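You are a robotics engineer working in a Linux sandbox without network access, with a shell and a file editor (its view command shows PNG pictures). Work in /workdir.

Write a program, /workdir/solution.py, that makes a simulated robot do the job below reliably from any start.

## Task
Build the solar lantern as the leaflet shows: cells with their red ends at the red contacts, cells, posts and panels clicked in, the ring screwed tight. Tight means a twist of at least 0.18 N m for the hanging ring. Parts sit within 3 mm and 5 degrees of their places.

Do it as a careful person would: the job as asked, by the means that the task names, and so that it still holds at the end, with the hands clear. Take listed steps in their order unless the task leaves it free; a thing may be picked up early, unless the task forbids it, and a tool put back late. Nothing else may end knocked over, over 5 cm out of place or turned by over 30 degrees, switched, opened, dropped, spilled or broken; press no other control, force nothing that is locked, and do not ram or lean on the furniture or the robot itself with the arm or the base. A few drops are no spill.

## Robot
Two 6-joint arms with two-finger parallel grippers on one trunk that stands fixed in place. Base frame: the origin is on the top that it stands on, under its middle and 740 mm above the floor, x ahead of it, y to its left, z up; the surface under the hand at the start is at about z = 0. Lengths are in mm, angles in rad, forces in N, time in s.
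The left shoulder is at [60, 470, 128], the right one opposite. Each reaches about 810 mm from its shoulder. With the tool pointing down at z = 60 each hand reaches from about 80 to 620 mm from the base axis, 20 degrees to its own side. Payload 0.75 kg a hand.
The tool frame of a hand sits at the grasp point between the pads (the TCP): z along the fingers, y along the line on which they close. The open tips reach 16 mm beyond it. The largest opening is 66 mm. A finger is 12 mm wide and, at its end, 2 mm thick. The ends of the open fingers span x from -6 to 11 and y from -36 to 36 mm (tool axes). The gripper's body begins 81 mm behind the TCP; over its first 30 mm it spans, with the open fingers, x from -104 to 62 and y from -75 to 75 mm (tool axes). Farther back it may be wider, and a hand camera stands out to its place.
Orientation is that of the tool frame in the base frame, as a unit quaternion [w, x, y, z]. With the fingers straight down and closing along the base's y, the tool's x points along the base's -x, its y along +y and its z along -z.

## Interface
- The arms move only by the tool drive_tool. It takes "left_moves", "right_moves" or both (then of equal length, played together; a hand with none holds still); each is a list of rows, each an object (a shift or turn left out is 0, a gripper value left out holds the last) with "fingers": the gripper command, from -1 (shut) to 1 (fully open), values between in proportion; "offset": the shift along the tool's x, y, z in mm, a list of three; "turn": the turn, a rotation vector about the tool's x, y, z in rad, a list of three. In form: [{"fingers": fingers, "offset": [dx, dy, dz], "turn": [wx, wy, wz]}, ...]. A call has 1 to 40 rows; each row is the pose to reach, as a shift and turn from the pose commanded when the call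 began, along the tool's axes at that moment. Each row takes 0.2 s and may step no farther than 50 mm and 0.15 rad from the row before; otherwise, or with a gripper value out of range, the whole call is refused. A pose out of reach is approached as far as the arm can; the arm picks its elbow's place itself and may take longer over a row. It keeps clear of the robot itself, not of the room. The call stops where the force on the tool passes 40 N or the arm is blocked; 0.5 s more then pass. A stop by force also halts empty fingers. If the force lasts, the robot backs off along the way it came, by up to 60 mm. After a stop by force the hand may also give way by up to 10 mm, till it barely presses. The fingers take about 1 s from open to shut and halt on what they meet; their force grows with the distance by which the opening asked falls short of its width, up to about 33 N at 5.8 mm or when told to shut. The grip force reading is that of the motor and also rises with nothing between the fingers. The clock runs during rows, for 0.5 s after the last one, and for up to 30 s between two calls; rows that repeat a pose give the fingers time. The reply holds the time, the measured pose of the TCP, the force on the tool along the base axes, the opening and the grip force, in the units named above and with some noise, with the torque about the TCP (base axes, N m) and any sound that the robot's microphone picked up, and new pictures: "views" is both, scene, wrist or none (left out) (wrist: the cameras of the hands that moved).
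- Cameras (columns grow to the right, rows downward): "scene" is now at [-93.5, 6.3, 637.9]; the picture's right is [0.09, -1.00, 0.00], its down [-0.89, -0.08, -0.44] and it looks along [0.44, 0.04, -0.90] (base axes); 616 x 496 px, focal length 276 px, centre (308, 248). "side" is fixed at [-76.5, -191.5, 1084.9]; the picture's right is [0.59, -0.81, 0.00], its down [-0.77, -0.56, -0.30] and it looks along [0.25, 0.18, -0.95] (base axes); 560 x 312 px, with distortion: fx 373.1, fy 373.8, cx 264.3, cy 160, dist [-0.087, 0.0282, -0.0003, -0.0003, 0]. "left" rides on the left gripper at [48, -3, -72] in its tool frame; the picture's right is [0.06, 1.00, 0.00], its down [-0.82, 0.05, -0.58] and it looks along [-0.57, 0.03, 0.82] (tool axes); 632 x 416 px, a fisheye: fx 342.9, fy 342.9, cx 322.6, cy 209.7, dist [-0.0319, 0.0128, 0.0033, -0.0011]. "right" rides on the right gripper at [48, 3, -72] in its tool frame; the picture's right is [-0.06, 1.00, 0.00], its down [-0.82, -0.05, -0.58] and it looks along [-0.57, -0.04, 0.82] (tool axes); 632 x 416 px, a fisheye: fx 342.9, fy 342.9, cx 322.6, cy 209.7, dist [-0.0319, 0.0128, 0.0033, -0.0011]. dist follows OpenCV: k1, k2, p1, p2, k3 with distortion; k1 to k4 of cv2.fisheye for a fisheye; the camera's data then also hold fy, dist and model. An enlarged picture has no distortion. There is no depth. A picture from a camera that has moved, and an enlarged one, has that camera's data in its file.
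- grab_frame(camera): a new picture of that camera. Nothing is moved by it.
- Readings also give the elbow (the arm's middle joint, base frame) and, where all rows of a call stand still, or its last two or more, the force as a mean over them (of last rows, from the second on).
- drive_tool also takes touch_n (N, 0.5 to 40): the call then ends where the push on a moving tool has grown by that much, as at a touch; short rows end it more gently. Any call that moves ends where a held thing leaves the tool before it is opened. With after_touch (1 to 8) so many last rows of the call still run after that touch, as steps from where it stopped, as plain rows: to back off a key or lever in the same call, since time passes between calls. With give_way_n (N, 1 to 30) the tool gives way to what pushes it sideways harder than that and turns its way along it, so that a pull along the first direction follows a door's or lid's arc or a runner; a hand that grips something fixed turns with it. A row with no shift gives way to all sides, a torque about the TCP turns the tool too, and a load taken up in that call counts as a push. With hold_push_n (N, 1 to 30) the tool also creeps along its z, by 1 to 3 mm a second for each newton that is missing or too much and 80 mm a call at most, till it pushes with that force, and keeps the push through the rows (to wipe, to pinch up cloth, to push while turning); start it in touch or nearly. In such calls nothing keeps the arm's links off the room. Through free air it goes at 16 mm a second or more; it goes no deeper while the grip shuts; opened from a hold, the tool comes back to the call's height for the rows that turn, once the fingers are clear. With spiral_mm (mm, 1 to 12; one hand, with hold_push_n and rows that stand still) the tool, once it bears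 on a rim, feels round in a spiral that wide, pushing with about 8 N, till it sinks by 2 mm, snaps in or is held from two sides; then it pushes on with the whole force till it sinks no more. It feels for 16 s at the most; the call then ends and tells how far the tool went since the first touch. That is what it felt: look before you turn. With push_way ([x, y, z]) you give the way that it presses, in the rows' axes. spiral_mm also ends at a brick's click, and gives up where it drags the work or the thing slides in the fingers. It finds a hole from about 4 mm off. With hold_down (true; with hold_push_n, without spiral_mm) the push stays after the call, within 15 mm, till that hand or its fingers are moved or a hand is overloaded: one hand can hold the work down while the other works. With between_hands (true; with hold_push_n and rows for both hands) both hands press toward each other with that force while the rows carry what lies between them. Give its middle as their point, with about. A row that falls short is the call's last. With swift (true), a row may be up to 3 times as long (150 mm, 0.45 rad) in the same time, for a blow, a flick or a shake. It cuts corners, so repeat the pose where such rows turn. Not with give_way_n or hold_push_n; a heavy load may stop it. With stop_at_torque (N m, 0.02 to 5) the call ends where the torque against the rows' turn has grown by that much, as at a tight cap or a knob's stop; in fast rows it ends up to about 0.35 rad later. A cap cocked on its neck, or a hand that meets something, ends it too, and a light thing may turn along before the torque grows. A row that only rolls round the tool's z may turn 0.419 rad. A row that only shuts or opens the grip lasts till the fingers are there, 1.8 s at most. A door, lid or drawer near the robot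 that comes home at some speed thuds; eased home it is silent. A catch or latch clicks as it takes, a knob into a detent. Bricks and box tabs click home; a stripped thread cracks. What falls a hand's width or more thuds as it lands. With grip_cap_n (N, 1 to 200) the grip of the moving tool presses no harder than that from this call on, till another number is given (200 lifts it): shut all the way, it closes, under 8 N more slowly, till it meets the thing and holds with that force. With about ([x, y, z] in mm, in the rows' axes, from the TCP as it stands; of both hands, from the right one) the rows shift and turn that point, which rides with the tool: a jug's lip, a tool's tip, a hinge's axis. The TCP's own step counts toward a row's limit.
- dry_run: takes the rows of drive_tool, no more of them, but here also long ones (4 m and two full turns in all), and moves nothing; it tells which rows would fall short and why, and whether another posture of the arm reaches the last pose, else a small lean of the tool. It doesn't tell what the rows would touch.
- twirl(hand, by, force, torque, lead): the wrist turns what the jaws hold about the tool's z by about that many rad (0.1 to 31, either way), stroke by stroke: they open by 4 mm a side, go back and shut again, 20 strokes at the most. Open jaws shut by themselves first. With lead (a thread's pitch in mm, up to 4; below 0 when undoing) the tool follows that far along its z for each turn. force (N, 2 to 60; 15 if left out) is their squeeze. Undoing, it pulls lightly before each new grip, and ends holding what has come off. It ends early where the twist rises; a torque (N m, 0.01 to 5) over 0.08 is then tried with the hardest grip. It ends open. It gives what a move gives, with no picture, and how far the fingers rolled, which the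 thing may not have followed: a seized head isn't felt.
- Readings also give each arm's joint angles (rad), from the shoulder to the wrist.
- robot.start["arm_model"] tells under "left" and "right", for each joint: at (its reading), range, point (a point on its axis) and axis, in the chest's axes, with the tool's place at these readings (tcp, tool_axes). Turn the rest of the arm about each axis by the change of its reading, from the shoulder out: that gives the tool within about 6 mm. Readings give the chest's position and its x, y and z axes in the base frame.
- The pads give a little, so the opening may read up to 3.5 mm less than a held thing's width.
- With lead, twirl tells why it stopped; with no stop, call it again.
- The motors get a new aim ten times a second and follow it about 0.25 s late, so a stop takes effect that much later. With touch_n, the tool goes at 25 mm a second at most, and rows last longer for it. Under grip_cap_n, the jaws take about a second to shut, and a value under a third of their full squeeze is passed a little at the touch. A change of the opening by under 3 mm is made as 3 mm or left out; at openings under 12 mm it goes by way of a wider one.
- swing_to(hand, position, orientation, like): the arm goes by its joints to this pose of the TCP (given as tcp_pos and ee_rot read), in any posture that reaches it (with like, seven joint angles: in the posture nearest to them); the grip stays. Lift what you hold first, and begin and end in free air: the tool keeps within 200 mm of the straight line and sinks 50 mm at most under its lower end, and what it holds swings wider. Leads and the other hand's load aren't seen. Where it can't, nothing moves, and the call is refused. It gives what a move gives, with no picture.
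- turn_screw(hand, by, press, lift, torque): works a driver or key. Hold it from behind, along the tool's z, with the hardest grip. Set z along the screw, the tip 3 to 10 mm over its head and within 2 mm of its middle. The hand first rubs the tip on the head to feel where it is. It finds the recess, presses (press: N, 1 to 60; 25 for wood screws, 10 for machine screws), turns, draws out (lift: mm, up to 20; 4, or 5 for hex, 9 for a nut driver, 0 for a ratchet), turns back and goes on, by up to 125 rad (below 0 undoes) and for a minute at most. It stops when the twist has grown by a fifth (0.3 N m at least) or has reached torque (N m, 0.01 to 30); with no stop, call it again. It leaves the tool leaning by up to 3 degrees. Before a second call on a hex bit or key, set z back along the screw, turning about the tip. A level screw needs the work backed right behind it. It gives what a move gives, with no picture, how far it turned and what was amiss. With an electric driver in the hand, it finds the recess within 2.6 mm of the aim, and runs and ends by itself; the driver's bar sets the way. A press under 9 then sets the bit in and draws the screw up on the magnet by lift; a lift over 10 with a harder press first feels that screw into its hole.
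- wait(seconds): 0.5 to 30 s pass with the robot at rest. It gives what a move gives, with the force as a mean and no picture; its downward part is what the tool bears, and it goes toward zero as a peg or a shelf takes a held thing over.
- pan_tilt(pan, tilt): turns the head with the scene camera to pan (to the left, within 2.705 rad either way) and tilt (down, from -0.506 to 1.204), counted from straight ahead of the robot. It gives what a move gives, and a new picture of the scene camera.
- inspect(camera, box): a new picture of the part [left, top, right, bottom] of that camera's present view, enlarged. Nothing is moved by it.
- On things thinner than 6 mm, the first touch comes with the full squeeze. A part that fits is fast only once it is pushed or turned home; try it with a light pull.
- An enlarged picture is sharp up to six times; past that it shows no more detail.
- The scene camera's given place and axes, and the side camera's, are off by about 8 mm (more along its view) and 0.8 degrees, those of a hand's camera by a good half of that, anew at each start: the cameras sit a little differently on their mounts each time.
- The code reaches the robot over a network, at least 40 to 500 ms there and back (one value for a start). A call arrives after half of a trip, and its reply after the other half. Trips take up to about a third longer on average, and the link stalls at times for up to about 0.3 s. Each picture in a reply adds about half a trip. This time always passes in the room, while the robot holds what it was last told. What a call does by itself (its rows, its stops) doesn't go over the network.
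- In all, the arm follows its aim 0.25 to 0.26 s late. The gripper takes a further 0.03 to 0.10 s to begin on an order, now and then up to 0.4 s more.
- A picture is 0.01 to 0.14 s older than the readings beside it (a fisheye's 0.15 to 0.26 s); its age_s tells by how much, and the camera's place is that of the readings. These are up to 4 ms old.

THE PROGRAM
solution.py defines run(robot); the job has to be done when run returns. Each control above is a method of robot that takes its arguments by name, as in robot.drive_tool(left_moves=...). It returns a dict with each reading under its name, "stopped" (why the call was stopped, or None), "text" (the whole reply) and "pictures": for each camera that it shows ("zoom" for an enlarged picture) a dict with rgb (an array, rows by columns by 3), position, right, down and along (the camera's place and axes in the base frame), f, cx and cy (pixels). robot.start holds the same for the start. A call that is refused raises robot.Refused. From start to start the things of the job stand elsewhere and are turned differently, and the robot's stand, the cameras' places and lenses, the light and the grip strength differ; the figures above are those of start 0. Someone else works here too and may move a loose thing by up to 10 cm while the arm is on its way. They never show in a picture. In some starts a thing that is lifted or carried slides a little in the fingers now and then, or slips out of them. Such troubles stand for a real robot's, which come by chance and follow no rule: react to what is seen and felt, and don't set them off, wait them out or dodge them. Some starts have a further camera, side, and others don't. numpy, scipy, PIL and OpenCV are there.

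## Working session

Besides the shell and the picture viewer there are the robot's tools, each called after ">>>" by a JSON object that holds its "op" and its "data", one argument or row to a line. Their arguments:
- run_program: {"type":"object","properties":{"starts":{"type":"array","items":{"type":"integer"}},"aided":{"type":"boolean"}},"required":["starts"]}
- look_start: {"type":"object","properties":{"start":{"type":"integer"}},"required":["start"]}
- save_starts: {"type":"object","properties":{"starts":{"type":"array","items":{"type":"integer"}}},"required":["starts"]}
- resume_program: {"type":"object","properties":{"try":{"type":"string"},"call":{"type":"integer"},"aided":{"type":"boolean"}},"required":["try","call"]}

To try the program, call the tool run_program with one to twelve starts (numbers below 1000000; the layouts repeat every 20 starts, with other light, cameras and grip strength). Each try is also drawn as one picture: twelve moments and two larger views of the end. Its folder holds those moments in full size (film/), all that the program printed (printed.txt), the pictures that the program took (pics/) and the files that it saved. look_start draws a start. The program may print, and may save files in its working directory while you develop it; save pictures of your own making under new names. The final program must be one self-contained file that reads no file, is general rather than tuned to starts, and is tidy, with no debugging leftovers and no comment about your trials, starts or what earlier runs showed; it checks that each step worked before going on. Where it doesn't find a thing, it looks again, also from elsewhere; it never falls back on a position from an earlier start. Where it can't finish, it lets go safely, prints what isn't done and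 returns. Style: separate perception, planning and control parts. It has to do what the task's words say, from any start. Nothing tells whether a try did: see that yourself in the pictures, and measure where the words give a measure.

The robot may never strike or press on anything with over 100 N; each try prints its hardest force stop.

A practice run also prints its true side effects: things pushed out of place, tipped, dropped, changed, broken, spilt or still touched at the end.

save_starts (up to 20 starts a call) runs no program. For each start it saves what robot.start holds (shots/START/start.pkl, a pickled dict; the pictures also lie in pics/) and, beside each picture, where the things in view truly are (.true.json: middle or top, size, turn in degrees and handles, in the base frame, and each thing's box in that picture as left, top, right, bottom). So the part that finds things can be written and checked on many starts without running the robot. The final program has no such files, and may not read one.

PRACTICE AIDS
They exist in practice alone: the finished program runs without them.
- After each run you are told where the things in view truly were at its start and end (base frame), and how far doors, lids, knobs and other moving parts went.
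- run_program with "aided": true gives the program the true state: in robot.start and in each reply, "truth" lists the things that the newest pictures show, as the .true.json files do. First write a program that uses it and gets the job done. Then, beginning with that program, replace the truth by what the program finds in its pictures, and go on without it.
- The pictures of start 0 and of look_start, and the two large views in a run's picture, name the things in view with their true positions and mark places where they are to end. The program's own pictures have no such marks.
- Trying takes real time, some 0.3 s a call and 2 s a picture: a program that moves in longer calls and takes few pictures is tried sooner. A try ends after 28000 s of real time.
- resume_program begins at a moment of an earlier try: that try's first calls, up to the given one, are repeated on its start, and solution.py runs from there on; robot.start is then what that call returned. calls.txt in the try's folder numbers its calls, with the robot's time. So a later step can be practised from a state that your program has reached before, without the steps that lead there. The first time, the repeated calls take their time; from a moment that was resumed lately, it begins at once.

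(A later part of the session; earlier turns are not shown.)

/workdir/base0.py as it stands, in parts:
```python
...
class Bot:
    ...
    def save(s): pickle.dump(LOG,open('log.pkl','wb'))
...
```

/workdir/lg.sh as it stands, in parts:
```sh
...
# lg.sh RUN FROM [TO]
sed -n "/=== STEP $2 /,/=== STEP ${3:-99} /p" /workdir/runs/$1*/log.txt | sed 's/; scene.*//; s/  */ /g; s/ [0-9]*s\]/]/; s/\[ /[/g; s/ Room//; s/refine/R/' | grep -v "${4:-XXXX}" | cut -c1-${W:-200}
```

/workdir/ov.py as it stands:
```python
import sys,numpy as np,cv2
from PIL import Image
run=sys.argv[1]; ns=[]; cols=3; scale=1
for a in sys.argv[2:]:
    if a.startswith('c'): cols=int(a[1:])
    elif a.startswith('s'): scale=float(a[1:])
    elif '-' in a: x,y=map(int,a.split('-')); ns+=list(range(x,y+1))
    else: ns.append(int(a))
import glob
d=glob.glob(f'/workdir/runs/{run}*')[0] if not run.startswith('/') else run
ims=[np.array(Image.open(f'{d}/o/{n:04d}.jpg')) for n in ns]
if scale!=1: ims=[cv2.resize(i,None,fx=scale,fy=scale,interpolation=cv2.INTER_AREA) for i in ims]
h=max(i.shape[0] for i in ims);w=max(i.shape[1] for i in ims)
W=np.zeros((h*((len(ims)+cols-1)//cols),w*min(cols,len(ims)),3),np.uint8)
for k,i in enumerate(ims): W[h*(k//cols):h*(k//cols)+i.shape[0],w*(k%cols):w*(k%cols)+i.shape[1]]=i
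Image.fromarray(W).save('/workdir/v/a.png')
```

```bash
cd /workdir; grep -n "=== STEP" runs/038_start40/log.txt | tr '\n' ';' | cut -c1-1500; echo; awk '/=== STEP 11 /{f=1} f{print} /=== STEP 11r1/{exit}' runs/038_start40/log.txt | sed 's/; scene.*//; s/  */ /g' | cut -c1-220 | head -80
```

```text
58:[89 168s] === STEP 0 call 89 real 183 setbacks 0;119:[147 278s] === STEP 1 call 147 real 268 setbacks 0;190:[212 392s] === STEP 2 call 212 real 354 setbacks 0;238:[260 467s] === STEP 3 call 260 real 426 setbacks 0;285:[302 532s] === STEP 4 call 302 real 491 setbacks 0;343:[362 608s] === STEP 4r1 call 362;348:[363 608s] === STEP 4 call 363 real 566 setbacks 1;377:[387 640s] === STEP 5 call 387 real 605 setbacks 0;426:[430 711s] === STEP 6 call 430 real 671 setbacks 0;472:[469 771s] === STEP 7 call 469 real 733 setbacks 0;518:[508 827s] === STEP 8 call 508 real 788 setbacks 0;565:[548 884s] === STEP 9 call 548 real 847 setbacks 0;611:[586 943s] === STEP 10 call 586 real 896 setbacks 0;657:[624 1006s] === STEP 11 call 624 real 956 setbacks 0;709:[670 1072s] === STEP 11r1 call 670;725:[680 1098s] === STEP 11r2 call 680;732:[681 1098s] === STEP 11r3 call 681;746:[688 1115s] === STEP 11r4 call 688;753:[689 1115s] === STEP 11r5 call 689;768:[698 1141s] === STEP 11r6 call 698;775:[699 1141s] === STEP 11r7 call 699;

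[624 1006s] === STEP 11 call 624 real 956 setbacks 0
[624 1006s] > install narrow pane (46.0,0.0,39.0 y90.0 l0.0)
[624 1006s] > fetch narrow pane (46.0,0.0,39.0 y90.0 l0.0)
[624 1006s] > take narrow pane Grasp
[624 1006s] > grasp narrow pane Grasp
[625 1010s] < travel Room (217.2,219.2,128.9 y90.7 l178.8) miss [-0.03 0.1 0.24][-0.37 -0.08 0.21] F[ 3. -6.8 0.9] w27.9
[626 1012s] > locate left narrow pane
[629 1014s] track narrow pane [212, 213] 0.98/244 0.99/70 => -0.9 2.0 -0.0 |0.9 0.0 -0.2
[629 1014s] < locate 2.19 
[631 1018s] < slide (216.1,218.3,103.9 y90.5 l177.9) miss [ 0.6 -0.24 1.42][0.08 0.12 0.07] F[-0.5 -1.9 3.2] w15.0
[632 1020s] < slide (215.4,218.3,84.0 y90.5 l177.9) miss [-0.03 0.51 0.02][0.02 0.12 0.15] F[ 0. -0.5 4.6] w15.0
[634 1024s] < slide (215.1,218.4,108.8 y90.6 l177.8) miss [ 0.43 -0.15 -0.23][-0.13 -0.23 0.12] F[ 0.1 -0.5 -5.1] w1.9
[634 1024s] < fetch left 
[634 1024s] > insert left (46.0,0.0,39.0 y90.0 l0.0)
[635 1031s] < travel Room (216.8,-32.7,211.1 y19.9 l179.8) miss [-1.32 1.31 -4.57][ 0.88 0.23 -0.24] F[-5.5 17. -6.4] w1.9 load(43.2,-1.0,129.4 y89.8 l0.9)
[635 1031s] > enter left (46.0,0.0,39.0 y90.0 l0.0)
[635 1031s] > size_up left (46.0,0.0,39.0 y90.0 l0.0)
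[635 1031s] > check_pane left
[637 1033s] refine [214] narrow pane 0.63/175 ; pinch -0.0 0.1 -0.0 |-0.0 0.0 0.3
[637 1033s] refine [215] narrow pane 0.62/179 ; pinch 0.0 -0.1 0.0 |-0.1 0.0 -0.1
[638 1034s] < slide (216.7,-32.9,209.1 y20.1 l179.4) miss [ 0.96 -0.07 2.44][-0.3 -0.1 0.06] F[-0.8 2.6 -5.1] w1.9 load(46.9,0.6,136.4 y90.1 l0.3)
[641 1036s] refine [216, 217] deck 0.74/184, post 0.79/158, post 0.91/129, post 0.93/143, post 0.76/283, narrow pane 0.91/93 ; base -1.2 -0.0 1.5 |0.0 -0.1 0.0
[642 1038s] < slide (215.4,-30.3,211.5 y20.1 l178.7) miss [ 1.57 -0.34 -0.36][0.3 0.15 0.16] F[ 6.5 -19.1 6.4] w1.9 load(46.4,1.4,134.6 y90.2 l0.9)
[643 1040s] < slide (215.4,-30.3,211.5 y20.1 l178.7) miss [ 0.24 -0.05 0.92][-0.08 -0.09 0.03] F[ 2. -7.7 1.9] w1.9 load(46.3,0.4,135.9 y90.0 l1.3)
[644 1041s] < dip (215.8,-31.9,200.6 y20.1 l179.6) 7 miss [-0.39 1.2 7.48] droop[-3.51 -1.33] F[-3.6 10.4 -4.9] w1.9 load(44.8,0.1,131.5 y90.0 l0.5)
[647 1042s] refine [218, 219] deck 0.76/189, post 0.83/144, post 0.90/132, post 0.92/138, post 0.83/263, narrow pane 0.85/88 ; base -0.2 -0.2 1.5 |0.1 -0.1 0.0
[648 1045s] < dip (215.5,-31.8,200.5 y20.2 l179.6) 3.50 miss [-0.15 0.36 3.7 ] droop[-2.96 -0.53] F[-3.7 11.9 -4.8] w1.9 load(45.7,0.1,127.7 y90.0 l0.2)
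[649 1046s] < dip (215.5,-31.8,200.5 y20.2 l179.6) -4.50 miss [ 0.04 -1.11 -0.39] droop[-2.96 -0.53] F[ 1.8 -3.2 4.4] w1.9 load(47.1,-0.2,123.6 y90.1 l0.2)
[650 1047s] < dip (215.5,-31.8,200.5 y20.2 l179.6) -7 miss [-0.1 -0.88 -3.79] droop[-2.96 -0.53] F[ 0.5 -3.7 4. ] w1.9 load(46.9,-0.3,120.2 y89.9 l0.3)
[650 1047s] < enter True 
[650 1047s] > lower left (46.0,0.0,39.0 y90.0 l0.0)
[651 1049s] < slide (215.5,-31.8,188.5 y20.2 l179.6) miss [0.56 0.5 0.99][ 0.02 -0.03 0.03] F[ 4.8 -18.8 5.4] w1.9 load(45.8,0.8,113.0 y90.0 l0.0)
[652 1051s] < slide (215.5,-31.8,165.5 y20.2 l179.6) miss [-0.25 0.43 1.29][-0.4 -0.02 0.01] F[ 4.1 -10. 0.4] w1.9 load(46.0,-0.2,90.3 y90.0 l0.4)
[653 1053s] < slide (215.5,-31.8,125.5 y20.2 l179.6) miss [-0.7 0.33 -1.41][-0.2 0.06 0.03] F[-2.4 8.4 -0.3] w1.9 load(45.7,-0.7,47.6 y90.0 l0.2)
[654 1055s] < slide (215.5,-31.8,119.5 y20.2 l179.6) miss [-0.19 -0.57 4.59][-0.51 0. 0.07] F[ 3. -8. 12.6] w1.9 load(47.1,-0.6,47.6 y90.1 l0.5)
[657 1056s] refine [220, 221] deck 0.84/399, post 0.90/126, post 0.89/134, post 0.93/177, post 0.82/368, narrow pane 0.19/7 ; base 0.5 -0.4 0.2 |0.0 -0.1 -0.1
[658 1059s] < relax F[-0.5 0.2 -0.5] w1.9 load(46.7,-0.0,48.9 y90.2 l0.5)
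[658 1059s] < lower False 
[658 1059s] > lower left (46.0,0.0,39.0 y90.0 l0.0)
[659 1060s] < slide (215.4,-32.4,124.3 y20.1 l179.6) miss [-0.13 0.9 0.4 ][-0.06 -0.04 -0.03] F[-3.1 14.8 -3.4] w1.9 load(45.2,0.2,49.4 y90.0 l0.1)
[660 1062s] < slide (215.4,-32.4,118.3 y20.1 l179.6) miss [ 0.08 -0.4 5.51][-0.58 -0.09 -0. ] F[ 1.1 -6.5 11.3] w1.9 load(47.2,-0.2,48.5 y90.0 l0.6)
[663 1063s] refine [222, 223] deck 0.84/399, post 0.84/122, post 0.88/133, post 0.92/176, post 0.81/364, narrow pane 0.17/7 ; base 0.2 -0.1 -0.0 |0.0 -0.0 -0.1
[664 1065s] < relax F[-0.6 1. -1.5] w1.9 load(46.6,0.1,48.9 y90.1 l0.6)
[664 1065s] < lower False 
[664 1065s] > lower left (46.0,0.0,39.0 y90.0 l0.0)
[665 1067s] < slide (215.4,-32.7,124.0 y20.0 l179.6) miss [0.19 0.94 1.47][-0.1 -0.09 -0.02] F[-3.1 11.2 -3.1] w1.9 load(45.3,0.6,50.5 y90.0 l0.1)
[666 1068s] < slide (215.4,-32.7,118.0 y20.0 l179.6) miss [ 0.5 -0.15 6.07][-0.58 -0.24 -0.02] F[-0.4 2.4 8.7] w1.9 load(47.1,0.5,49.1 y90.0 l0.6)
[669 1070s] refine [224, 225] deck 0.84/402, post 0.91/122, post 0.86/133, post 0.95/181, post 0.79/351, narrow pane 0.22/9 ; base 0.3 0.2 0.2 |0.1 -0.1 0.0
[670 1072s] < relax F[-0.4 2.3 -2.3] w1.9 load(46.7,0.2,48.8 y90.0 l0.5)
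[670 1072s] < lower False 
[670 1072s] ! insert the narrow pane doesn't go home
[670 1072s] ! install the narrow pane doesn't go home
[670 1072s] === STEP 11r1 call 670
```

```bash
cd /workdir; python3 ov.py 038_start40 214-221 c3 s0.7; ls runs/038_start40 runs/038_start40/film | head -60
```

```text
runs/038_start40:
calls.txt
film
film.png
k
log.txt
o
pics
printed.txt
solution.py
state0.pkl
state1.pkl
state10.pkl
state11.pkl
state11r1.pkl
state11r2.pkl
state11r3.pkl
state11r4.pkl
state11r5.pkl
state11r6.pkl
state11r7.pkl
state2.pkl
state3.pkl
state4.pkl
state4r1.pkl
state5.pkl
state6.pkl
state7.pkl
state8.pkl
state9.pkl

runs/038_start40/film:
00_0s.png
01_34s.png
02_76s.png
03_121s.png
04_187s.png
05_265s.png
06_427s.png
07_590s.png
08_766s.png
09_899s.png
10_1053s.png
11_1182s.png
```

View /workdir/v/a.png

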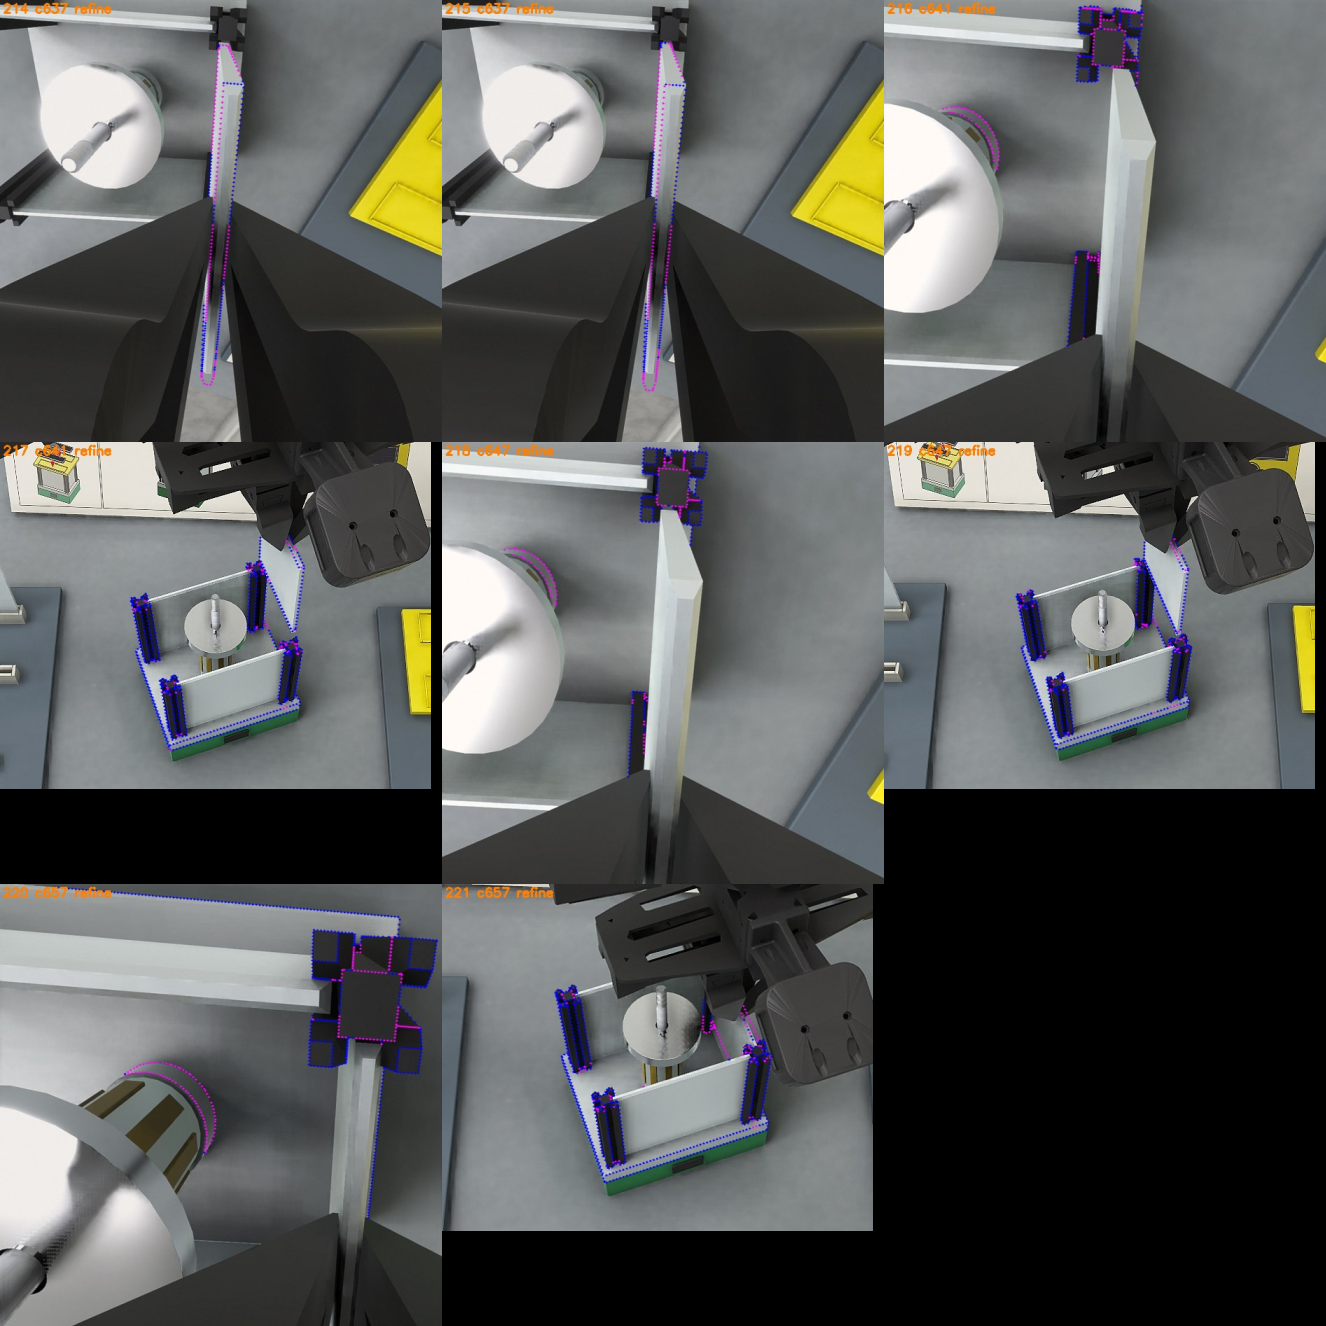

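```bash
cd /workdir; python3 -c "
from PIL import Image
a=Image.open('runs/038_start40/o/0221.jpg').crop((250,100,480,330)).resize((690,690),Image.LANCZOS)
b=Image.open('runs/038_start40/o/0219.jpg').crop((270,90,500,320)).resize((690,690),Image.LANCZOS)
c=Image.new('RGB',(1380,690)); c.paste(b,(0,0)); c.paste(a,(690,0)); c.save('v/a.png')"; cat runs/038_start40/printed.txt | head -30; sed -n 640,672p runs/038_start40/calls.txt | cut -c1-150
```

```text
Step 5: the mirror cone doesn't enter.
Step 12: the narrow pane doesn't go home.
Step 12: the lantern is not in sight.
Step 12: the lantern is not in sight.
Step 12: the lantern is not in sight.
Step 12: the lantern is not in sight.
Step 12: the lantern is not in sight.
Step 12: the lantern is not in sight.
Step 12: the lantern is not in sight.
done 11 unheard 0
640 1036.0 s inspect
641 1036.4 s inspect
642 1038.3 s drive_tool
643 1039.7 s drive_tool
644 1041.0 s drive_tool
645 1042.3 s wait
646 1042.6 s inspect
647 1043.0 s inspect
648 1044.6 s drive_tool
649 1046.0 s drive_tool
650 1047.1 s drive_tool
651 1048.9 s drive_tool
652 1051.0 s drive_tool
653 1053.4 s drive_tool
654 1055.0 s drive_tool
655 1056.2 s wait
656 1056.5 s inspect
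657 1056.9 s inspect
658 1058.7 s drive_tool
659 1060.0 s drive_tool
660 1061.6 s drive_tool
661 1062.9 s wait
662 1063.1 s inspect
663 1063.5 s inspect
664 1065.3 s drive_tool
665 1066.7 s drive_tool
666 1068.3 s drive_tool
667 1069.5 s wait
668 1069.8 s inspect
669 1070.2 s inspect
670 1072.0 s drive_tool
671 1075.4 s drive_tool
672 1083.3 s drive_tool
```

View /workdir/v/a.png

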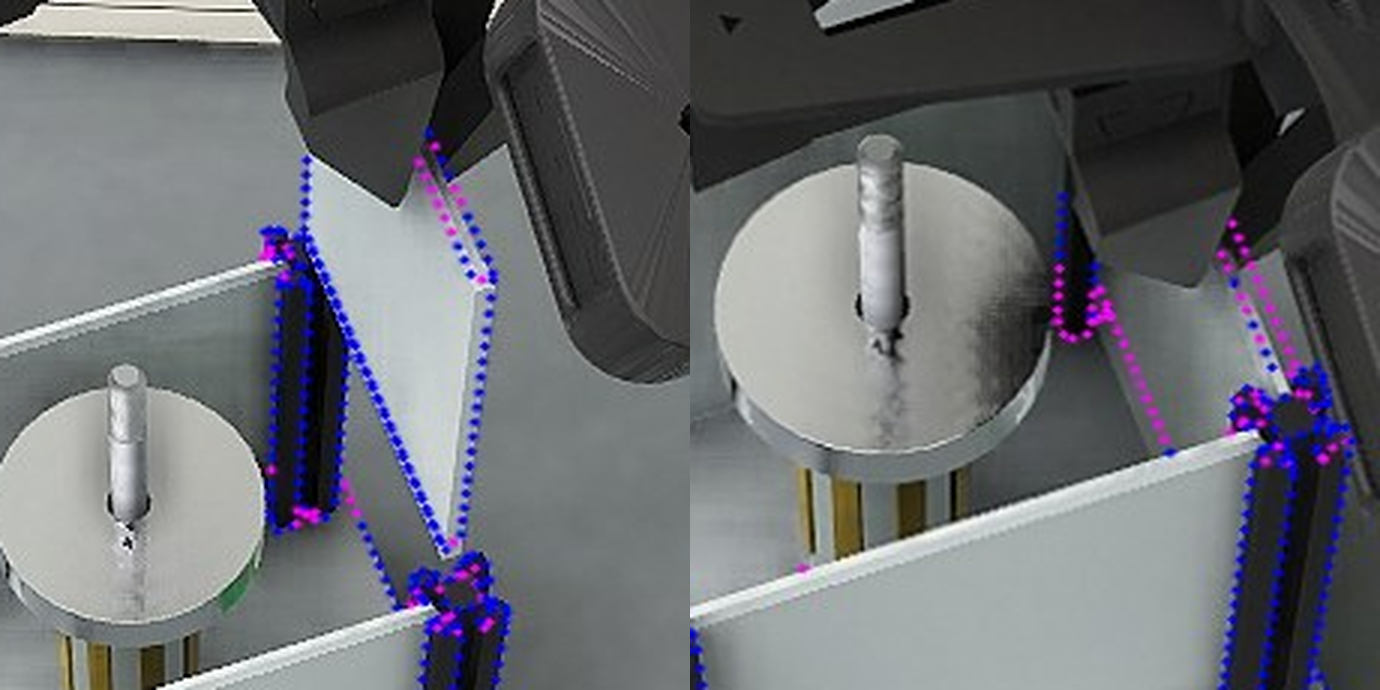

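```bash
cd /workdir; cat src/c_track.py
```

```text
# ---------------------------------------------------------------- perception: fitting shapes to pictures

OPPONENT = np.array([[1 / 3, 1 / 3, 1 / 3], [1.3, -1.3, 0], [-0.65, -0.65, 1.3]]).T
SLIDE = 26


def tone(rgb):
    """Log brightness and two log colour ratios."""
    return np.log(np.maximum(rgb, 0) + 25.0) @ OPPONENT


class View:
    """A picture and the frame of the camera that took it."""

    def __init__(self, picture, camera):
        self.camera = camera
        self.rgb = np.asarray(picture["rgb"], np.float32)
        self.height, self.width = self.rgb.shape[:2]
        self.f = float(picture["f"])
        self.centre = np.array([picture["cx"], picture["cy"]]) - 0.5
        self.dist = np.array(picture["dist"]) if picture.get("model") == "fisheye" else None
        self.smooth = cv2.GaussianBlur(self.rgb, (0, 0), 0.7)
        self.halved, self.gradients = None, {}

    def coarser(self, level):
        """The same view at 1 / 2 ** level of its size."""
        if level == 0:
            return self
        if self.halved is None:
            half = self.halved = copy.copy(self)
            half.smooth = cv2.pyrDown(self.smooth)
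            half.height, half.width = half.smooth.shape[:2]
            half.f, half.centre, half.gradients = self.f / 2, self.centre / 2, {}
        return self.halved.coarser(level - 1)

    def slopes(self, scale):
        """The gradients of the three tones in the picture shrunk by scale, with a blank border."""
        if scale not in self.gradients:
            small = cv2.resize(self.smooth, None, fx=1 / scale, fy=1 / scale, interpolation=cv2.INTER_AREA)
            tones = cv2.GaussianBlur(tone(small).astype(np.float32), (0, 0), 0.8)
            slopes = np.dstack([cv2.Sobel(tones, cv2.CV_32F, *order) / 3 for order in ((1, 0), (0, 1))])
            self.gradients[scale] = np.pad(slopes, ((SLIDE, SLIDE + 2), (SLIDE, SLIDE + 2), (0, 0)))
        return self.gradients[scale]

    def project(self, points):
        return self.project_local(self.camera.pose.inv()(np.atleast_2d(points)))

    def project_local(self, points):
        if self.dist is None:
            return points[:, :2] / np.maximum(points[:, 2:], 1.0) * self.f + self.centre
        off_axis = np.hypot(points[:, 0], points[:, 1]) + 1e-9
        angle = np.arctan2(off_axis, points[:, 2])
        bent = angle * np.polyval(np.r_[self.dist[::-1], 1], np.minimum(angle, 1.4) ** 2)
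        return points[:, :2] * (bent / off_axis * self.f)[:, None] + self.centre

    def rays(self, pixels):
        xy = (np.atleast_2d(pixels) - self.centre) / self.f
        if self.dist is None:
            return unit(np.c_[xy, np.ones(len(xy))]) @ self.camera.pose.R.T
        bent = np.hypot(xy[:, 0], xy[:, 1]) + 1e-9
        angle = bent
        for _ in range(6):
            angle = bent / np.polyval(np.r_[self.dist[::-1], 1], angle ** 2)
        return np.c_[xy * (np.sin(angle) / bent)[:, None], np.cos(angle)] @ self.camera.pose.R.T

    def on_level(self, pixels, z):
        """Where the rays through these pixels meet the level z."""
        rays, eye = self.rays(pixels), self.camera.pose.p
        return eye + rays * ((z - eye[2]) / rays[:, 2:])

    def scale(self, body):
        """Pixels to the millimetre, at a body."""
        return self.f / np.linalg.norm(body.centre - self.camera.pose.p)

    def inside(self, pixels, margin=0):
        return ((pixels >= margin) & (pixels < [self.width - 1 - margin, self.height - 1 - margin])).all(-1)

    def colours(self, pixels):
        grid = np.asarray(pixels, np.float32).reshape(len(pixels), -1, 2)
        return cv2.remap(self.smooth, grid, None, cv2.INTER_LINEAR, borderMode=cv2.BORDER_REPLICATE)


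def cast(bodies, eye, rays):
    """What each ray meets first: its distance, expected tone, the tone's spread and the body."""
    on_table = -rays[:, 2:] * (600 + eye[2]) > eye[2]
    paint = np.where(on_table, PAINTS["table"], PAINTS["room"]).astype(float)
    depth, upward, met = np.full(len(rays), np.inf), np.ones(len(rays)), np.full(len(rays), -1)
    for index, body in enumerate(bodies):
        pose = body.pose
        reach, normal, solid = body.shape.cast(pose.inv()(eye), rays @ pose.R)
        first = reach < depth
        if first.any():
            depth[first], met[first] = reach[first], index
            upward[first] = normal[first] @ pose.R[2]
            paint[first] = np.array([PAINTS[s.paint] for s in body.shape.solids])[solid[first]]
    shade = 0.66 + 0.34 * np.maximum(upward, -0.3)
    return depth, tone(paint[:, :3] * shade[:, None]), paint[:, 3], met


class Outline:
    """Points on the edges of one body that a view should show, with the contrast expected there."""

    def __init__(self, view, body, others, spacing=5.0):
        self.view, self.body = view, body
        shape, pose, eye = body.shape, body.pose, view.camera.pose.p
        facing = shape.normals @ pose.inv()(eye) > shape.offsets
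        one, two = facing[shape.edges[:, 2]], facing[shape.edges[:, 3]]
        edges = shape.edges[np.where(shape.edges[:, 4], one != two, one | two)]
        corners = view.project(pose(shape.vertices))
        lengths = np.minimum(np.linalg.norm(corners[edges[:, 0]] - corners[edges[:, 1]], axis=1), 900)
        ends = np.cumsum(np.r_[0, lengths])
        marks = np.arange(spacing / 2, ends[-1], spacing)
        index = np.searchsorted(ends, marks, side="right") - 1
        self.ends, self.share = edges[index, :2], ((marks - ends[index]) / lengths[index])[:, None]
        start, finish = shape.vertices[self.ends[:, 0]], shape.vertices[self.ends[:, 1]]
        self.points = start + (finish - start) * self.share
        self.pixels = view.project(pose(self.points))
        along = unit(view.project(pose(self.points + 0.1 * unit(finish - start))) - self.pixels)
        self.normals = along[:, ::-1] * [1, -1]
        world = pose(self.points)
        self.keep(view.inside(self.pixels, 4) & (view.camera.pose.inv()(world)[:, 2] > 10) & (world[:, 2] > shape.rack))

        bodies = [body] + [b for b in others if b is not body]
        sight = pose(self.points) - eye
        self.depth = np.linalg.norm(sight, axis=1)
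        self.keep(cast(bodies, eye, unit(sight))[0] > self.depth - 0.7)
        sides = [cast(bodies, eye, view.rays(self.pixels + self.normals * step)) for step in (-1.2, 1.2)]
        self.tones = np.stack([side[1] for side in sides], 1)
        self.spread = np.stack([side[2] for side in sides], 1)
        self.contrast = self.tones[:, 1] - self.tones[:, 0]
        clear = np.linalg.norm(self.contrast, axis=1) > 0.09
        clear |= (self.spread.max(1) > 1.5) & (sides[0][3] != sides[1][3])
        for depth, _, _, met in sides:
            clear &= (met == 0) | (depth > self.depth - 4)
        self.keep(clear)

    def __len__(self):
        return len(self.points)

    def keep(self, mask):
        for name, value in list(vars(self).items()):
            if isinstance(value, np.ndarray):
                setattr(self, name, value[mask])

    def search(self, reach):
        """Find the likeliest edges of the picture across each point, up to reach pixels away."""
        steps = np.arange(-reach - 3, reach + 4)
        line = self.pixels[:, None] + self.normals[:, None] * steps[:, None]
        along = (self.normals[:, ::-1] * [1, -1])[:, None]
        profile = sum(self.view.colours(line + along * shift) for shift in (-1.5, 0, 1.5)) / 3
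        steep = np.linalg.norm((profile[:, 2:] - profile[:, :-2]) @ OPPONENT, axis=2)
        left, middle, right = steep[:, 1:-3], steep[:, 2:-2], steep[:, 3:-1]
        offsets = steps[3:-3] + 0.5 * (right - left) / np.maximum(2 * middle - left - right, 1e-3)
        tones = tone(profile)
        before, after = tones[:, 1:-5], tones[:, 5:-1]
        change = after - before
        size = np.linalg.norm(change, axis=2)
        wanted = np.linalg.norm(self.contrast, axis=1)[:, None]
        agree = (change * unit(self.contrast)[:, None]).sum(2) / (size + 1e-9)
        unsure = (self.spread.max(1) > 1.5)[:, None] & (wanted < 0.45)
        agree = np.where(unsure, np.maximum(np.abs(agree), 0.7), agree)
        worth = np.clip((agree - 0.3) / 0.55, 0, 1) * np.clip(size / (0.05 + 0.25 * wanted), 0, 1) ** 2
        for side, seen in enumerate((before, after)):
            miss = (seen - self.tones[:, side, None]) / (self.spread[:, side, None, None] * [0.55, 0.65, 0.6])
            worth = worth / (1 + (miss ** 2).sum(2) ** 2 / 4)
        worth *= (middle > left) & (middle >= right) & (middle > 2.5) & self.view.inside(line[:, 3:-3], 2)
        best = np.argsort(-worth, axis=1)[:, :4]
        self.worth = np.take_along_axis(worth, best, 1)
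        self.offsets = np.take_along_axis(offsets, best, 1)

    def match(self, sigma):
        """How far each point lies from its edge, and how much that counts."""
        moved = ((self.view.project(self.body.pose(self.points)) - self.pixels) * self.normals).sum(1)
        miss = self.offsets - moved[:, None]
        weight = self.worth * np.exp(-0.5 * (miss / sigma) ** 2)
        total = weight.sum(1)
        return (weight * miss).sum(1) / (total + 1e-12), total / (total + 0.15)

    def jacobian(self, nodes, normals=None):
        """Pixels across the edge for each twist of each free frame."""
        normals = self.normals if normals is None else normals
        world = self.body.pose(self.points)
        here = self.view.project(world)
        slope = np.stack([((self.view.project(world + 0.05 * axis) - here) * normals).sum(1) / 0.05
                          for axis in np.eye(3)], 1)
        carriers, holders = self.body.chain(), self.view.camera.chain()
        J = np.zeros((len(world), 6 * len(nodes)))
        for i, node in enumerate(nodes):
            sign = (node in carriers) - (node in holders)
            if sign:
                pose = node.pose
                J[:, 6 * i:6 * i + 6] = sign * np.c_[slope @ pose.R, np.cross(world - pose.p, slope) @ pose.R]
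        return J

    def noise(self):
        """Pixel error of one point, widened since neighbours err together."""
        return 2.5 * np.hypot(0.4, 0.1 * self.view.f / self.depth)

    def trust(self):
        """Bold edges count more than faint creases."""
        return np.clip(np.linalg.norm(self.contrast, axis=1) / 0.5, 0.3, 1.3)

    def borne_out(self):
        """Which of the points lie on a fitting edge."""
        return self.match(np.hypot(1.0, 0.3 * self.view.f / self.depth)[:, None])[1] > 0.5

    def support(self):
        return float(np.average(self.borne_out(), weights=self.trust())) if len(self) else 0.0


def spread(xy=0.0, z=0.0, lean=0.0, yaw=0.0):
    """Standard deviations (mm, degrees) of a frame along and about its own axes."""
    return np.r_[np.ones(2) * xy, z, np.radians(np.r_[np.ones(2) * lean, yaw])] + 1e-5


class Fit:
    """Moves free frames so that the shapes' edges fall on the pictures' edges."""

    def __init__(self, free, others):
        self.nodes = list(free)
        self.others = others
        self.priors = [node.local for node in self.nodes]
        self.stiffness = 1 / np.concatenate([free[node] for node in self.nodes]) ** 2
        self.outlines = []
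        self.covariance = np.diag(1 / self.stiffness)

    def state(self):
        return [node.local for node in self.nodes]

    def restore(self, state):
        for node, local in zip(self.nodes, state):
            node.local = local

    def drift(self):
        return np.concatenate([prior.twist_to(node.local) for prior, node in zip(self.priors, self.nodes)])

    def step(self, rows):
        H, g = np.diag(self.stiffness), -self.stiffness * self.drift()
        for J, miss, weight in rows:
            H += J.T @ (J * weight[:, None])
            g += J.T @ (miss * weight)
        self.covariance = np.linalg.inv(H)
        for node, twist in zip(self.nodes, (self.covariance @ g).reshape(-1, 6)):
            node.local = node.local.nudged(twist)

    def trace(self, sights, spacing):
        outlines = [Outline(view, body, self.others, spacing) for view, bodies in sights for body in bodies]
        return [outline for outline in outlines if len(outline)]

    def refine(self, sights, play=1.0, finest=True):
        """sights pairs each view with the bodies to fit in it; play is how far off they may be, in mm."""
        passes = [play / 2 ** i for i in range(8) if i == 0 or play / 2 ** i > 0.45]
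        for error in passes[:None if finest else 3]:
            self.outlines, reaches = [], []
            for view, bodies in sights:
                for body in bodies:
                    pixels = error * view.scale(body)
                    level = int(np.clip(np.ceil(np.log2(pixels / 6)), 0, 3))
                    for outline in self.trace([(view.coarser(level), [body])], 3.0 if level else 4.5):
                        reaches.append(int(np.clip(1.5 * pixels / 2 ** level + 1, 3, 14)))
                        outline.search(reaches[-1])
                        self.outlines.append(outline)
            jacobians = [outline.jacobian(self.nodes) for outline in self.outlines]
            for share in np.linspace(1, 0, 7):
                rows = []
                for outline, J, reach in zip(self.outlines, jacobians, reaches):
                    sigma = 0.9 * (reach / 1.8) ** share
                    miss, weight = outline.match(sigma)
                    rows.append((J, miss, weight * outline.trust() / (outline.noise() ** 2 + sigma ** 2)))
                self.step(rows)
        return self

    def support(self, bodies=None, view=None):
        """Share and number of the traced points that the pictures bear out; of some bodies or one view, if those are named."""
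        chosen = [o for o in self.outlines if (bodies is None or o.body in bodies) and (view is None or o.view.camera is view.camera)]
        found = sum(o.support() * len(o) for o in chosen)
        return found / max(1, sum(map(len, chosen))), found

    def merit(self, view):
        """A view's support, marked down if it rests on few points. Edges count alike, whichever way they run."""
        outlines = [o for o in self.outlines if o.view.camera is view.camera]
        traced = sum((o.normals.T * o.trust()) @ o.normals for o in outlines) + 2 * np.eye(2)
        found = sum((o.normals.T * o.trust() * o.borne_out()) @ o.normals for o in outlines) + np.zeros((2, 2))
        count = self.support(view=view)[1]
        return np.trace(np.linalg.solve(traced, found)) / 2 * count / (count + 40)

    def strain(self):
        """The farthest drift of a free frame, in standard deviations."""
        return np.abs(self.drift() * np.sqrt(self.stiffness)).max()

    def shifts(self, view, bodies, reach, count):
        """Slide the bodies' outline over the picture: its best shifts and their scores."""
        scale = max(1.0, reach / SLIDE)
        outlines = self.trace([(view, bodies)], 2.5 * scale + 2)
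        if sum(map(len, outlines)) < 8:
            return outlines, []
        r = int(reach / scale + 1e-6)
        slopes = view.slopes(scale)[SLIDE - r:, SLIDE - r:]
        score = np.zeros((2 * r + 1, 2 * r + 1), np.float32)
        for o in outlines:
            wanted = np.linalg.norm(o.contrast, axis=1)
            filters = (o.normals[:, :, None] * unit(o.contrast)[:, None]).reshape(-1, 6).astype(np.float32)
            for (u, v), mix, size in zip(np.round((o.pixels + 0.5) / scale - 0.5).astype(int), filters, wanted):
                window = slopes[v:v + 2 * r + 1, u:u + 2 * r + 1]
                score += np.clip(window @ mix / (0.04 + 0.35 * size), -0.2, 1) * min(1.0, 0.3 + size)
        score /= sum(map(len, outlines)) + 10
        rows, columns = np.nonzero(score == cv2.dilate(score, np.ones((5, 5), np.uint8)))
        best = np.argsort(-score[rows, columns])[:count]
        return outlines, [(score[rows[i], columns[i]], (np.array([columns[i], rows[i]]) - r) * scale) for i in best]

    def follow(self, outlines, shift):
        """Move the free frames so that the outlines shift by so many pixels."""
        count = sum(map(len, outlines))
        for _ in range(3):
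            rows = []
            for o in outlines:
                miss = o.pixels + shift - o.view.project(o.body.pose(o.points))
                for axis in range(2):
                    J = o.jacobian(self.nodes, np.tile(np.eye(2)[axis], (len(o), 1)))
                    rows.append((J, miss[:, axis], np.full(len(o), 1.0 / count)))
            self.step(rows)

    def acquire(self, view, bodies, reach, variants=(), tries=3, play=5.0):
        """Search widely. Each variant is a frame and a twist to try on it first."""
        start, found = self.state(), []
        for node, twist in [(self.nodes[0], np.zeros(6))] + list(variants):
            self.restore(start)
            node.local = node.local.nudged(twist)
            outlines, peaks = self.shifts(view, bodies, reach, 2)
            found += [(score, shift, outlines, self.state()) for score, shift in peaks]
        best, priors = (-1, start), self.priors
        for _, shift, outlines, state in sorted(found, key=lambda entry: -entry[0])[:tries]:
            self.restore(state)
            self.priors = state
            self.follow(outlines, shift)
            self.priors = priors
            self.refine([(view, bodies)], play, finest=False)
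            share, count = self.support()
            merit = share * np.sqrt(count) * np.exp(-0.01 * (self.stiffness * self.drift() ** 2).sum())
            if merit > best[0]:
                best = merit, self.state()
        self.restore(best[1])
        return self.refine([(view, bodies)])


def edge_evidence(view, points, sign):
    """For each point of a line that leads out of a thing, how likely it lies on an edge that no bolder edge comes before.

    With a sign, only edges count at which the picture gets brighter (1) or darker (-1)."""
    pixels = view.project(points)
    along = unit(np.gradient(pixels, axis=0))
    aside = along[:, None, ::-1] * [1, -1] * np.array([-1.0, 0, 1])[:, None]
    before, after = (tone(view.colours((pixels + along * step)[:, None] + aside).mean(1)) for step in (-1.5, 1.5))
    boldness = np.linalg.norm(after - before, axis=1) * view.inside(pixels, 3)
    size = sign * (after - before)[:, 0] * view.inside(pixels, 3) if sign else boldness
    peaks = np.flatnonzero((size == maximum_filter1d(size, 13)) & (size > 0.012))
    passed = np.maximum.accumulate(boldness)[np.maximum(peaks - 15, 0)]
    worth = 5 * size[peaks] / (size[peaks] + 0.03) / (1 + (passed / 0.2) ** 4)
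    return (worth - 0.5 * ((np.arange(len(size))[:, None] - peaks) / 4) ** 2).max(1, initial=0)


def match_ends(view, pane, frame):
    """Seen edge-on, a pane shows little but its ends and a bright bevel.

    Shifts and swings the frame that carries it, within the pane's plane, till these lie on edges of the picture."""
    half, blunt = np.sign(pane.pose.inv()(view.camera.pose.p)[0]) * (pane.shape.vertices[:, 0].max() - np.array([0, 0.75]))
    marks = frame.pose.inv()(pane.pose([[half, 0, 3], [half, 0, 80], [blunt, 0, 83], [-blunt, 0, 83]]))
    # Places in the plane are complex numbers: the frame's z, and its x.
    places, eye = marks @ [1j, 0, 1], frame.pose.inv()(view.camera.pose.p) @ [1j, 0, 1]
    onward = np.sign(np.angle((places[3] - eye) / (places[1] - eye)))
    grid = np.arange(-12, 12, 0.25), np.arange(-8, 16, 0.5), np.arange(-0.3, 0.3, 0.004)
    x, z, swing = np.meshgrid(*grid, indexing="ij", sparse=True)
    score = -1.2 * sum(np.log1p(value ** 2 / 2) for value in (x / 3, z / 1, swing / 0.012))
    for mark, place, sign, outward in zip(marks, places, (0, -1, 1, 0), onward * np.array([-1, -1, -1, 1])):
        angles = np.arange(-0.25, 0.25, 0.0007)
        line = eye + (place - eye) * np.exp(1j * outward * angles)
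        evidence = edge_evidence(view, frame.pose(np.c_[line.imag, np.full(len(line), mark[1]), line.real]), sign)
        moved = place * np.exp(1j * swing) + z + 1j * x
        score = score + np.interp(outward * np.angle((moved - eye) / (place - eye)), angles, evidence, 0, 0)
    x, z, swing = (values[i] for values, i in zip(grid, np.unravel_index(score.argmax(), score.shape)))
    frame.local = frame.local.nudged([x, 0, z, 0, swing, 0])
```

```bash
cd /workdir; cat off.py; cat dev.py | head -60; grep -n "def match_ends" -A48 src/d_find.py
```

```text
"""offline: exec this, then job=state('019',15)"""
import sys,os,glob; sys.path.insert(0,'/workdir')
exec(open('/workdir/dev.py').read())
_keep=(Fit.refine,Fit.acquire,find_parts)
exec(open('/workdir/z_dev.py').read()); Fit.refine,Fit.acquire,find_parts=_keep
def state(run,n):
    d=glob.glob(f'/workdir/runs/{run}*')[0]
    class U(pickle.Unpickler):
        def find_class(s,m,name): return globals()[name] if name in globals() and 'numpy' not in m else super().find_class(m,name)
    u=U(open(f'{d}/state{n}.pkl','rb')); u.persistent_load=lambda i: None if i[0]=='r' else globals()[i[1]] if i[0]=='g' else globals()[i[1]].shape
    return u.load()[0]
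def snap(path):
    class U(pickle.Unpickler):
        def find_class(s,m,name): return globals()[name] if name in globals() and 'numpy' not in m else super().find_class(m,name)
    u=U(open(path,'rb')); u.persistent_load=lambda i: None if i[0]=='r' else globals()[i[1]] if i[0]=='g' else globals()[i[1]].shape
    return u.load()
Bench.track=_track; Fit.merit=_merit; Bench.fit_lantern=_fl
import sys; sys.path.insert(0,"/workdir")
import glob,pickle,json,time,sys,os
_src=''.join(open(f).read() for f in sorted(glob.glob('/workdir/src/[a-y]_*.py')))
open('/tmp/_all.py','w').write(_src)
exec(compile(_src,'/tmp/_all.py','exec'))
from PIL import Image
np.set_printoptions(precision=2,suppress=True,linewidth=200)
def campose(c):
    u,_,v=np.linalg.svd(np.array([c['right'],c['down'],c['along']]).T); return Pose(c['position'],u@v)
def draw(view,bodies,others,k=1,crop=None,label=None):
    im=cv2.resize(np.clip(view.rgb,0,255).astype(np.uint8),None,fx=k,fy=k,interpolation=cv2.INTER_CUBIC)
    for b in bodies:
        o=Outline(view,b,others,4)
        if not len(o): continue
        o.search(3); w=o.match(1.2)[1]
        for p,x in zip((o.pixels+.5)*k-.5,w): cv2.circle(im,(int(p[0]*16),int(p[1]*16)),12,(0,0,255) if x>.5 else (255,0,255),-1,cv2.LINE_AA,4)
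    if crop: im=np.ascontiguousarray(im[int(crop[1]*k):int(crop[3]*k),int(crop[0]*k):int(crop[2]*k)])
    if label: cv2.putText(im,label,(4,16),0,.55,(255,128,0),2)
    return im
def sheet(ims,out='/workdir/v/a.png',cols=3,scale=1):
    if scale!=1: ims=[cv2.resize(i,None,fx=scale,fy=scale,interpolation=cv2.INTER_AREA) for i in ims]
    h=max(i.shape[0] for i in ims);w=max(i.shape[1] for i in ims)
    W=np.zeros((h*((len(ims)+cols-1)//cols),w*min(cols,len(ims)),3),np.uint8)
    for k,i in enumerate(ims): W[h*(k//cols):h*(k//cols)+i.shape[0],w*(k%cols):w*(k%cols)+i.shape[1]]=i
    Image.fromarray(W).save(out)
def dimfit(items,keys,rounds=4,sig=3.0,reach=(6,4,3,3)):
    """items: list of (view, [(body,maker)], others, free dict)"""
    for rd in range(rounds):
        nodes=[];sg=[]
        for v,bs,ot,fr in items:
            for n,s in fr.items():
                if n not in nodes: nodes.append(n); sg.append(s)
        N=6*len(nodes); outs=[]
        makers={b:m for v,bs,ot,fr in items for b,m in bs}
        dV={}
        for b,m in makers.items():
            b.shape=m(); dV[b]=[]
            for k in keys:
                D[k]+=.01; dV[b].append((m().vertices-b.shape.vertices)/.01); D[k]-=.01
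            dV[b]=np.array(dV[b])
        for v,bs,ot,fr in items:
            for b,m in bs:
                o=Outline(v,b,ot,3)
                if len(o)==0: continue
                o.search(reach[min(rd,len(reach)-1)]); J=o.jacobian(nodes); Jb=o.jacobian([b])[:,:3] if b not in v.camera.chain() else 0
                dP=dV[b][:,o.ends[:,0]]*(1-o.share)+dV[b][:,o.ends[:,1]]*o.share
                outs.append((o,np.c_[J,np.einsum('knj,nj->nk',dP,Jb)],dP))
        st=np.r_[1/np.concatenate(sg)**2,np.ones(len(keys))/sig**2]; acc=np.zeros(len(st))
        for s in np.geomspace(reach[min(rd,len(reach)-1)]/2,.8,8):
            H=np.diag(st); g=-st*acc
            for o,J,dP in outs:
                m,w=o.match(s); w=w/(o.noise()**2+s*s); H+=J.T@(J*w[:,None]); g+=J.T@(m*w)
            d=np.linalg.solve(H,g); acc+=d
            for n,t in zip(nodes,d[:N].reshape(-1,6)): n.local=n.local.nudged(t)
            for k,x in zip(keys,d[N:]): D[k]+=x
            for o,J,dP in outs: o.points=o.points+np.einsum('k,knj->nj',d[N:],dP)
        for b,m in makers.items(): b.shape=m()
    sd=np.sqrt(np.diag(np.linalg.inv(H)))[N:]
    print(', '.join(f"{k}={D[k]:.2f}({s:.2f})" for k,s in zip(keys,sd)))
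def rect(view,pose,xs,ys,k=6,grid=5):
```

```bash
cd /workdir; grep -n "lantern is not where" -B3 runs/038_start41/log.txt | sed 's/; scene.*//; s/  */ /g' | cut -c1-230 | grep -v "! install\|! insert\|! enter\|! lower\|! size_up" | head -30; python3 ov.py 038_start41 263,264,270,271,289,290 c3 s0.7
```

```text
838-[786 1150s] < slide (200.6,21.5,211.4 y54.6 l176.5) miss [-0.18 0.18 -0.38][-0.12 0.04 0.14] F[ -3.9 -12.2 -4.6] w3.6 load(0.5,-0.6,171.4 y132.3 l1.0)
839-[787 1151s] < dip (201.0,23.1,200.4 y54.6 l177.6) 7 miss [ 0.02 -0.22 6.87] droop[-2.04 -3.15] F[-1.2 -4.6 -0.9] w3.6 load(0.1,-0.1,167.7 y132.0 l0.7)
840-[790 1152s] refine [263, 264] base 0.06/19, roof 0.32/128, seal 0.64/102, ring 0.40/26 ; base 0.1 -0.1 0.5 |-0.2 0.4 0.2
--
858-[799 1164s] < slide (201.0,21.5,211.6 y54.8 l176.6) miss [-0.58 -0.15 0.24][ 0.16 -0.08 0.01] F[ 2.7 10.1 2.1] w3.6 load(0.6,-1.0,172.0 y132.1 l1.2)
859-[800 1166s] < dip (201.4,23.1,200.6 y54.9 l177.8) 7 miss [-0.43 -0.69 6.28] droop[-0.75 -5.56] F[-1. -2.4 0.2] w3.6 load(0.5,-0.6,167.1 y132.1 l0.8)
860-[803 1167s] refine [270, 271] base 0.05/16, roof 0.32/129, seal 0.65/104, ring 0.43/28 ; base 0.1 -0.4 0.8 |-0.1 0.3 0.2
--
1008-[967 1468s] > check_grip right
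1009-[970 1470s] track solar panel [287, 288] 0.74/225 0.92/154 | 0.74/225 0.61/101 | 0.73/222 0.92/154 | 0.74/229 0.61/102 => -0.2 -0.1 0.4 |-0.7 -0.2 0.1
1010-[973 1472s] refine [289, 290] roof 0.25/163, solar panel 0.75/290 ; base -3.3 1.1 -0.3 |0.1 0.1 -1.9Traceback (most recent call last):
  File "/workdir/ov.py", line 8, in <module>
    else: ns.append(int(a))
                    ~~~^^^
ValueError: invalid literal for int() with base 10: '263,264,270,271,289,290'
```

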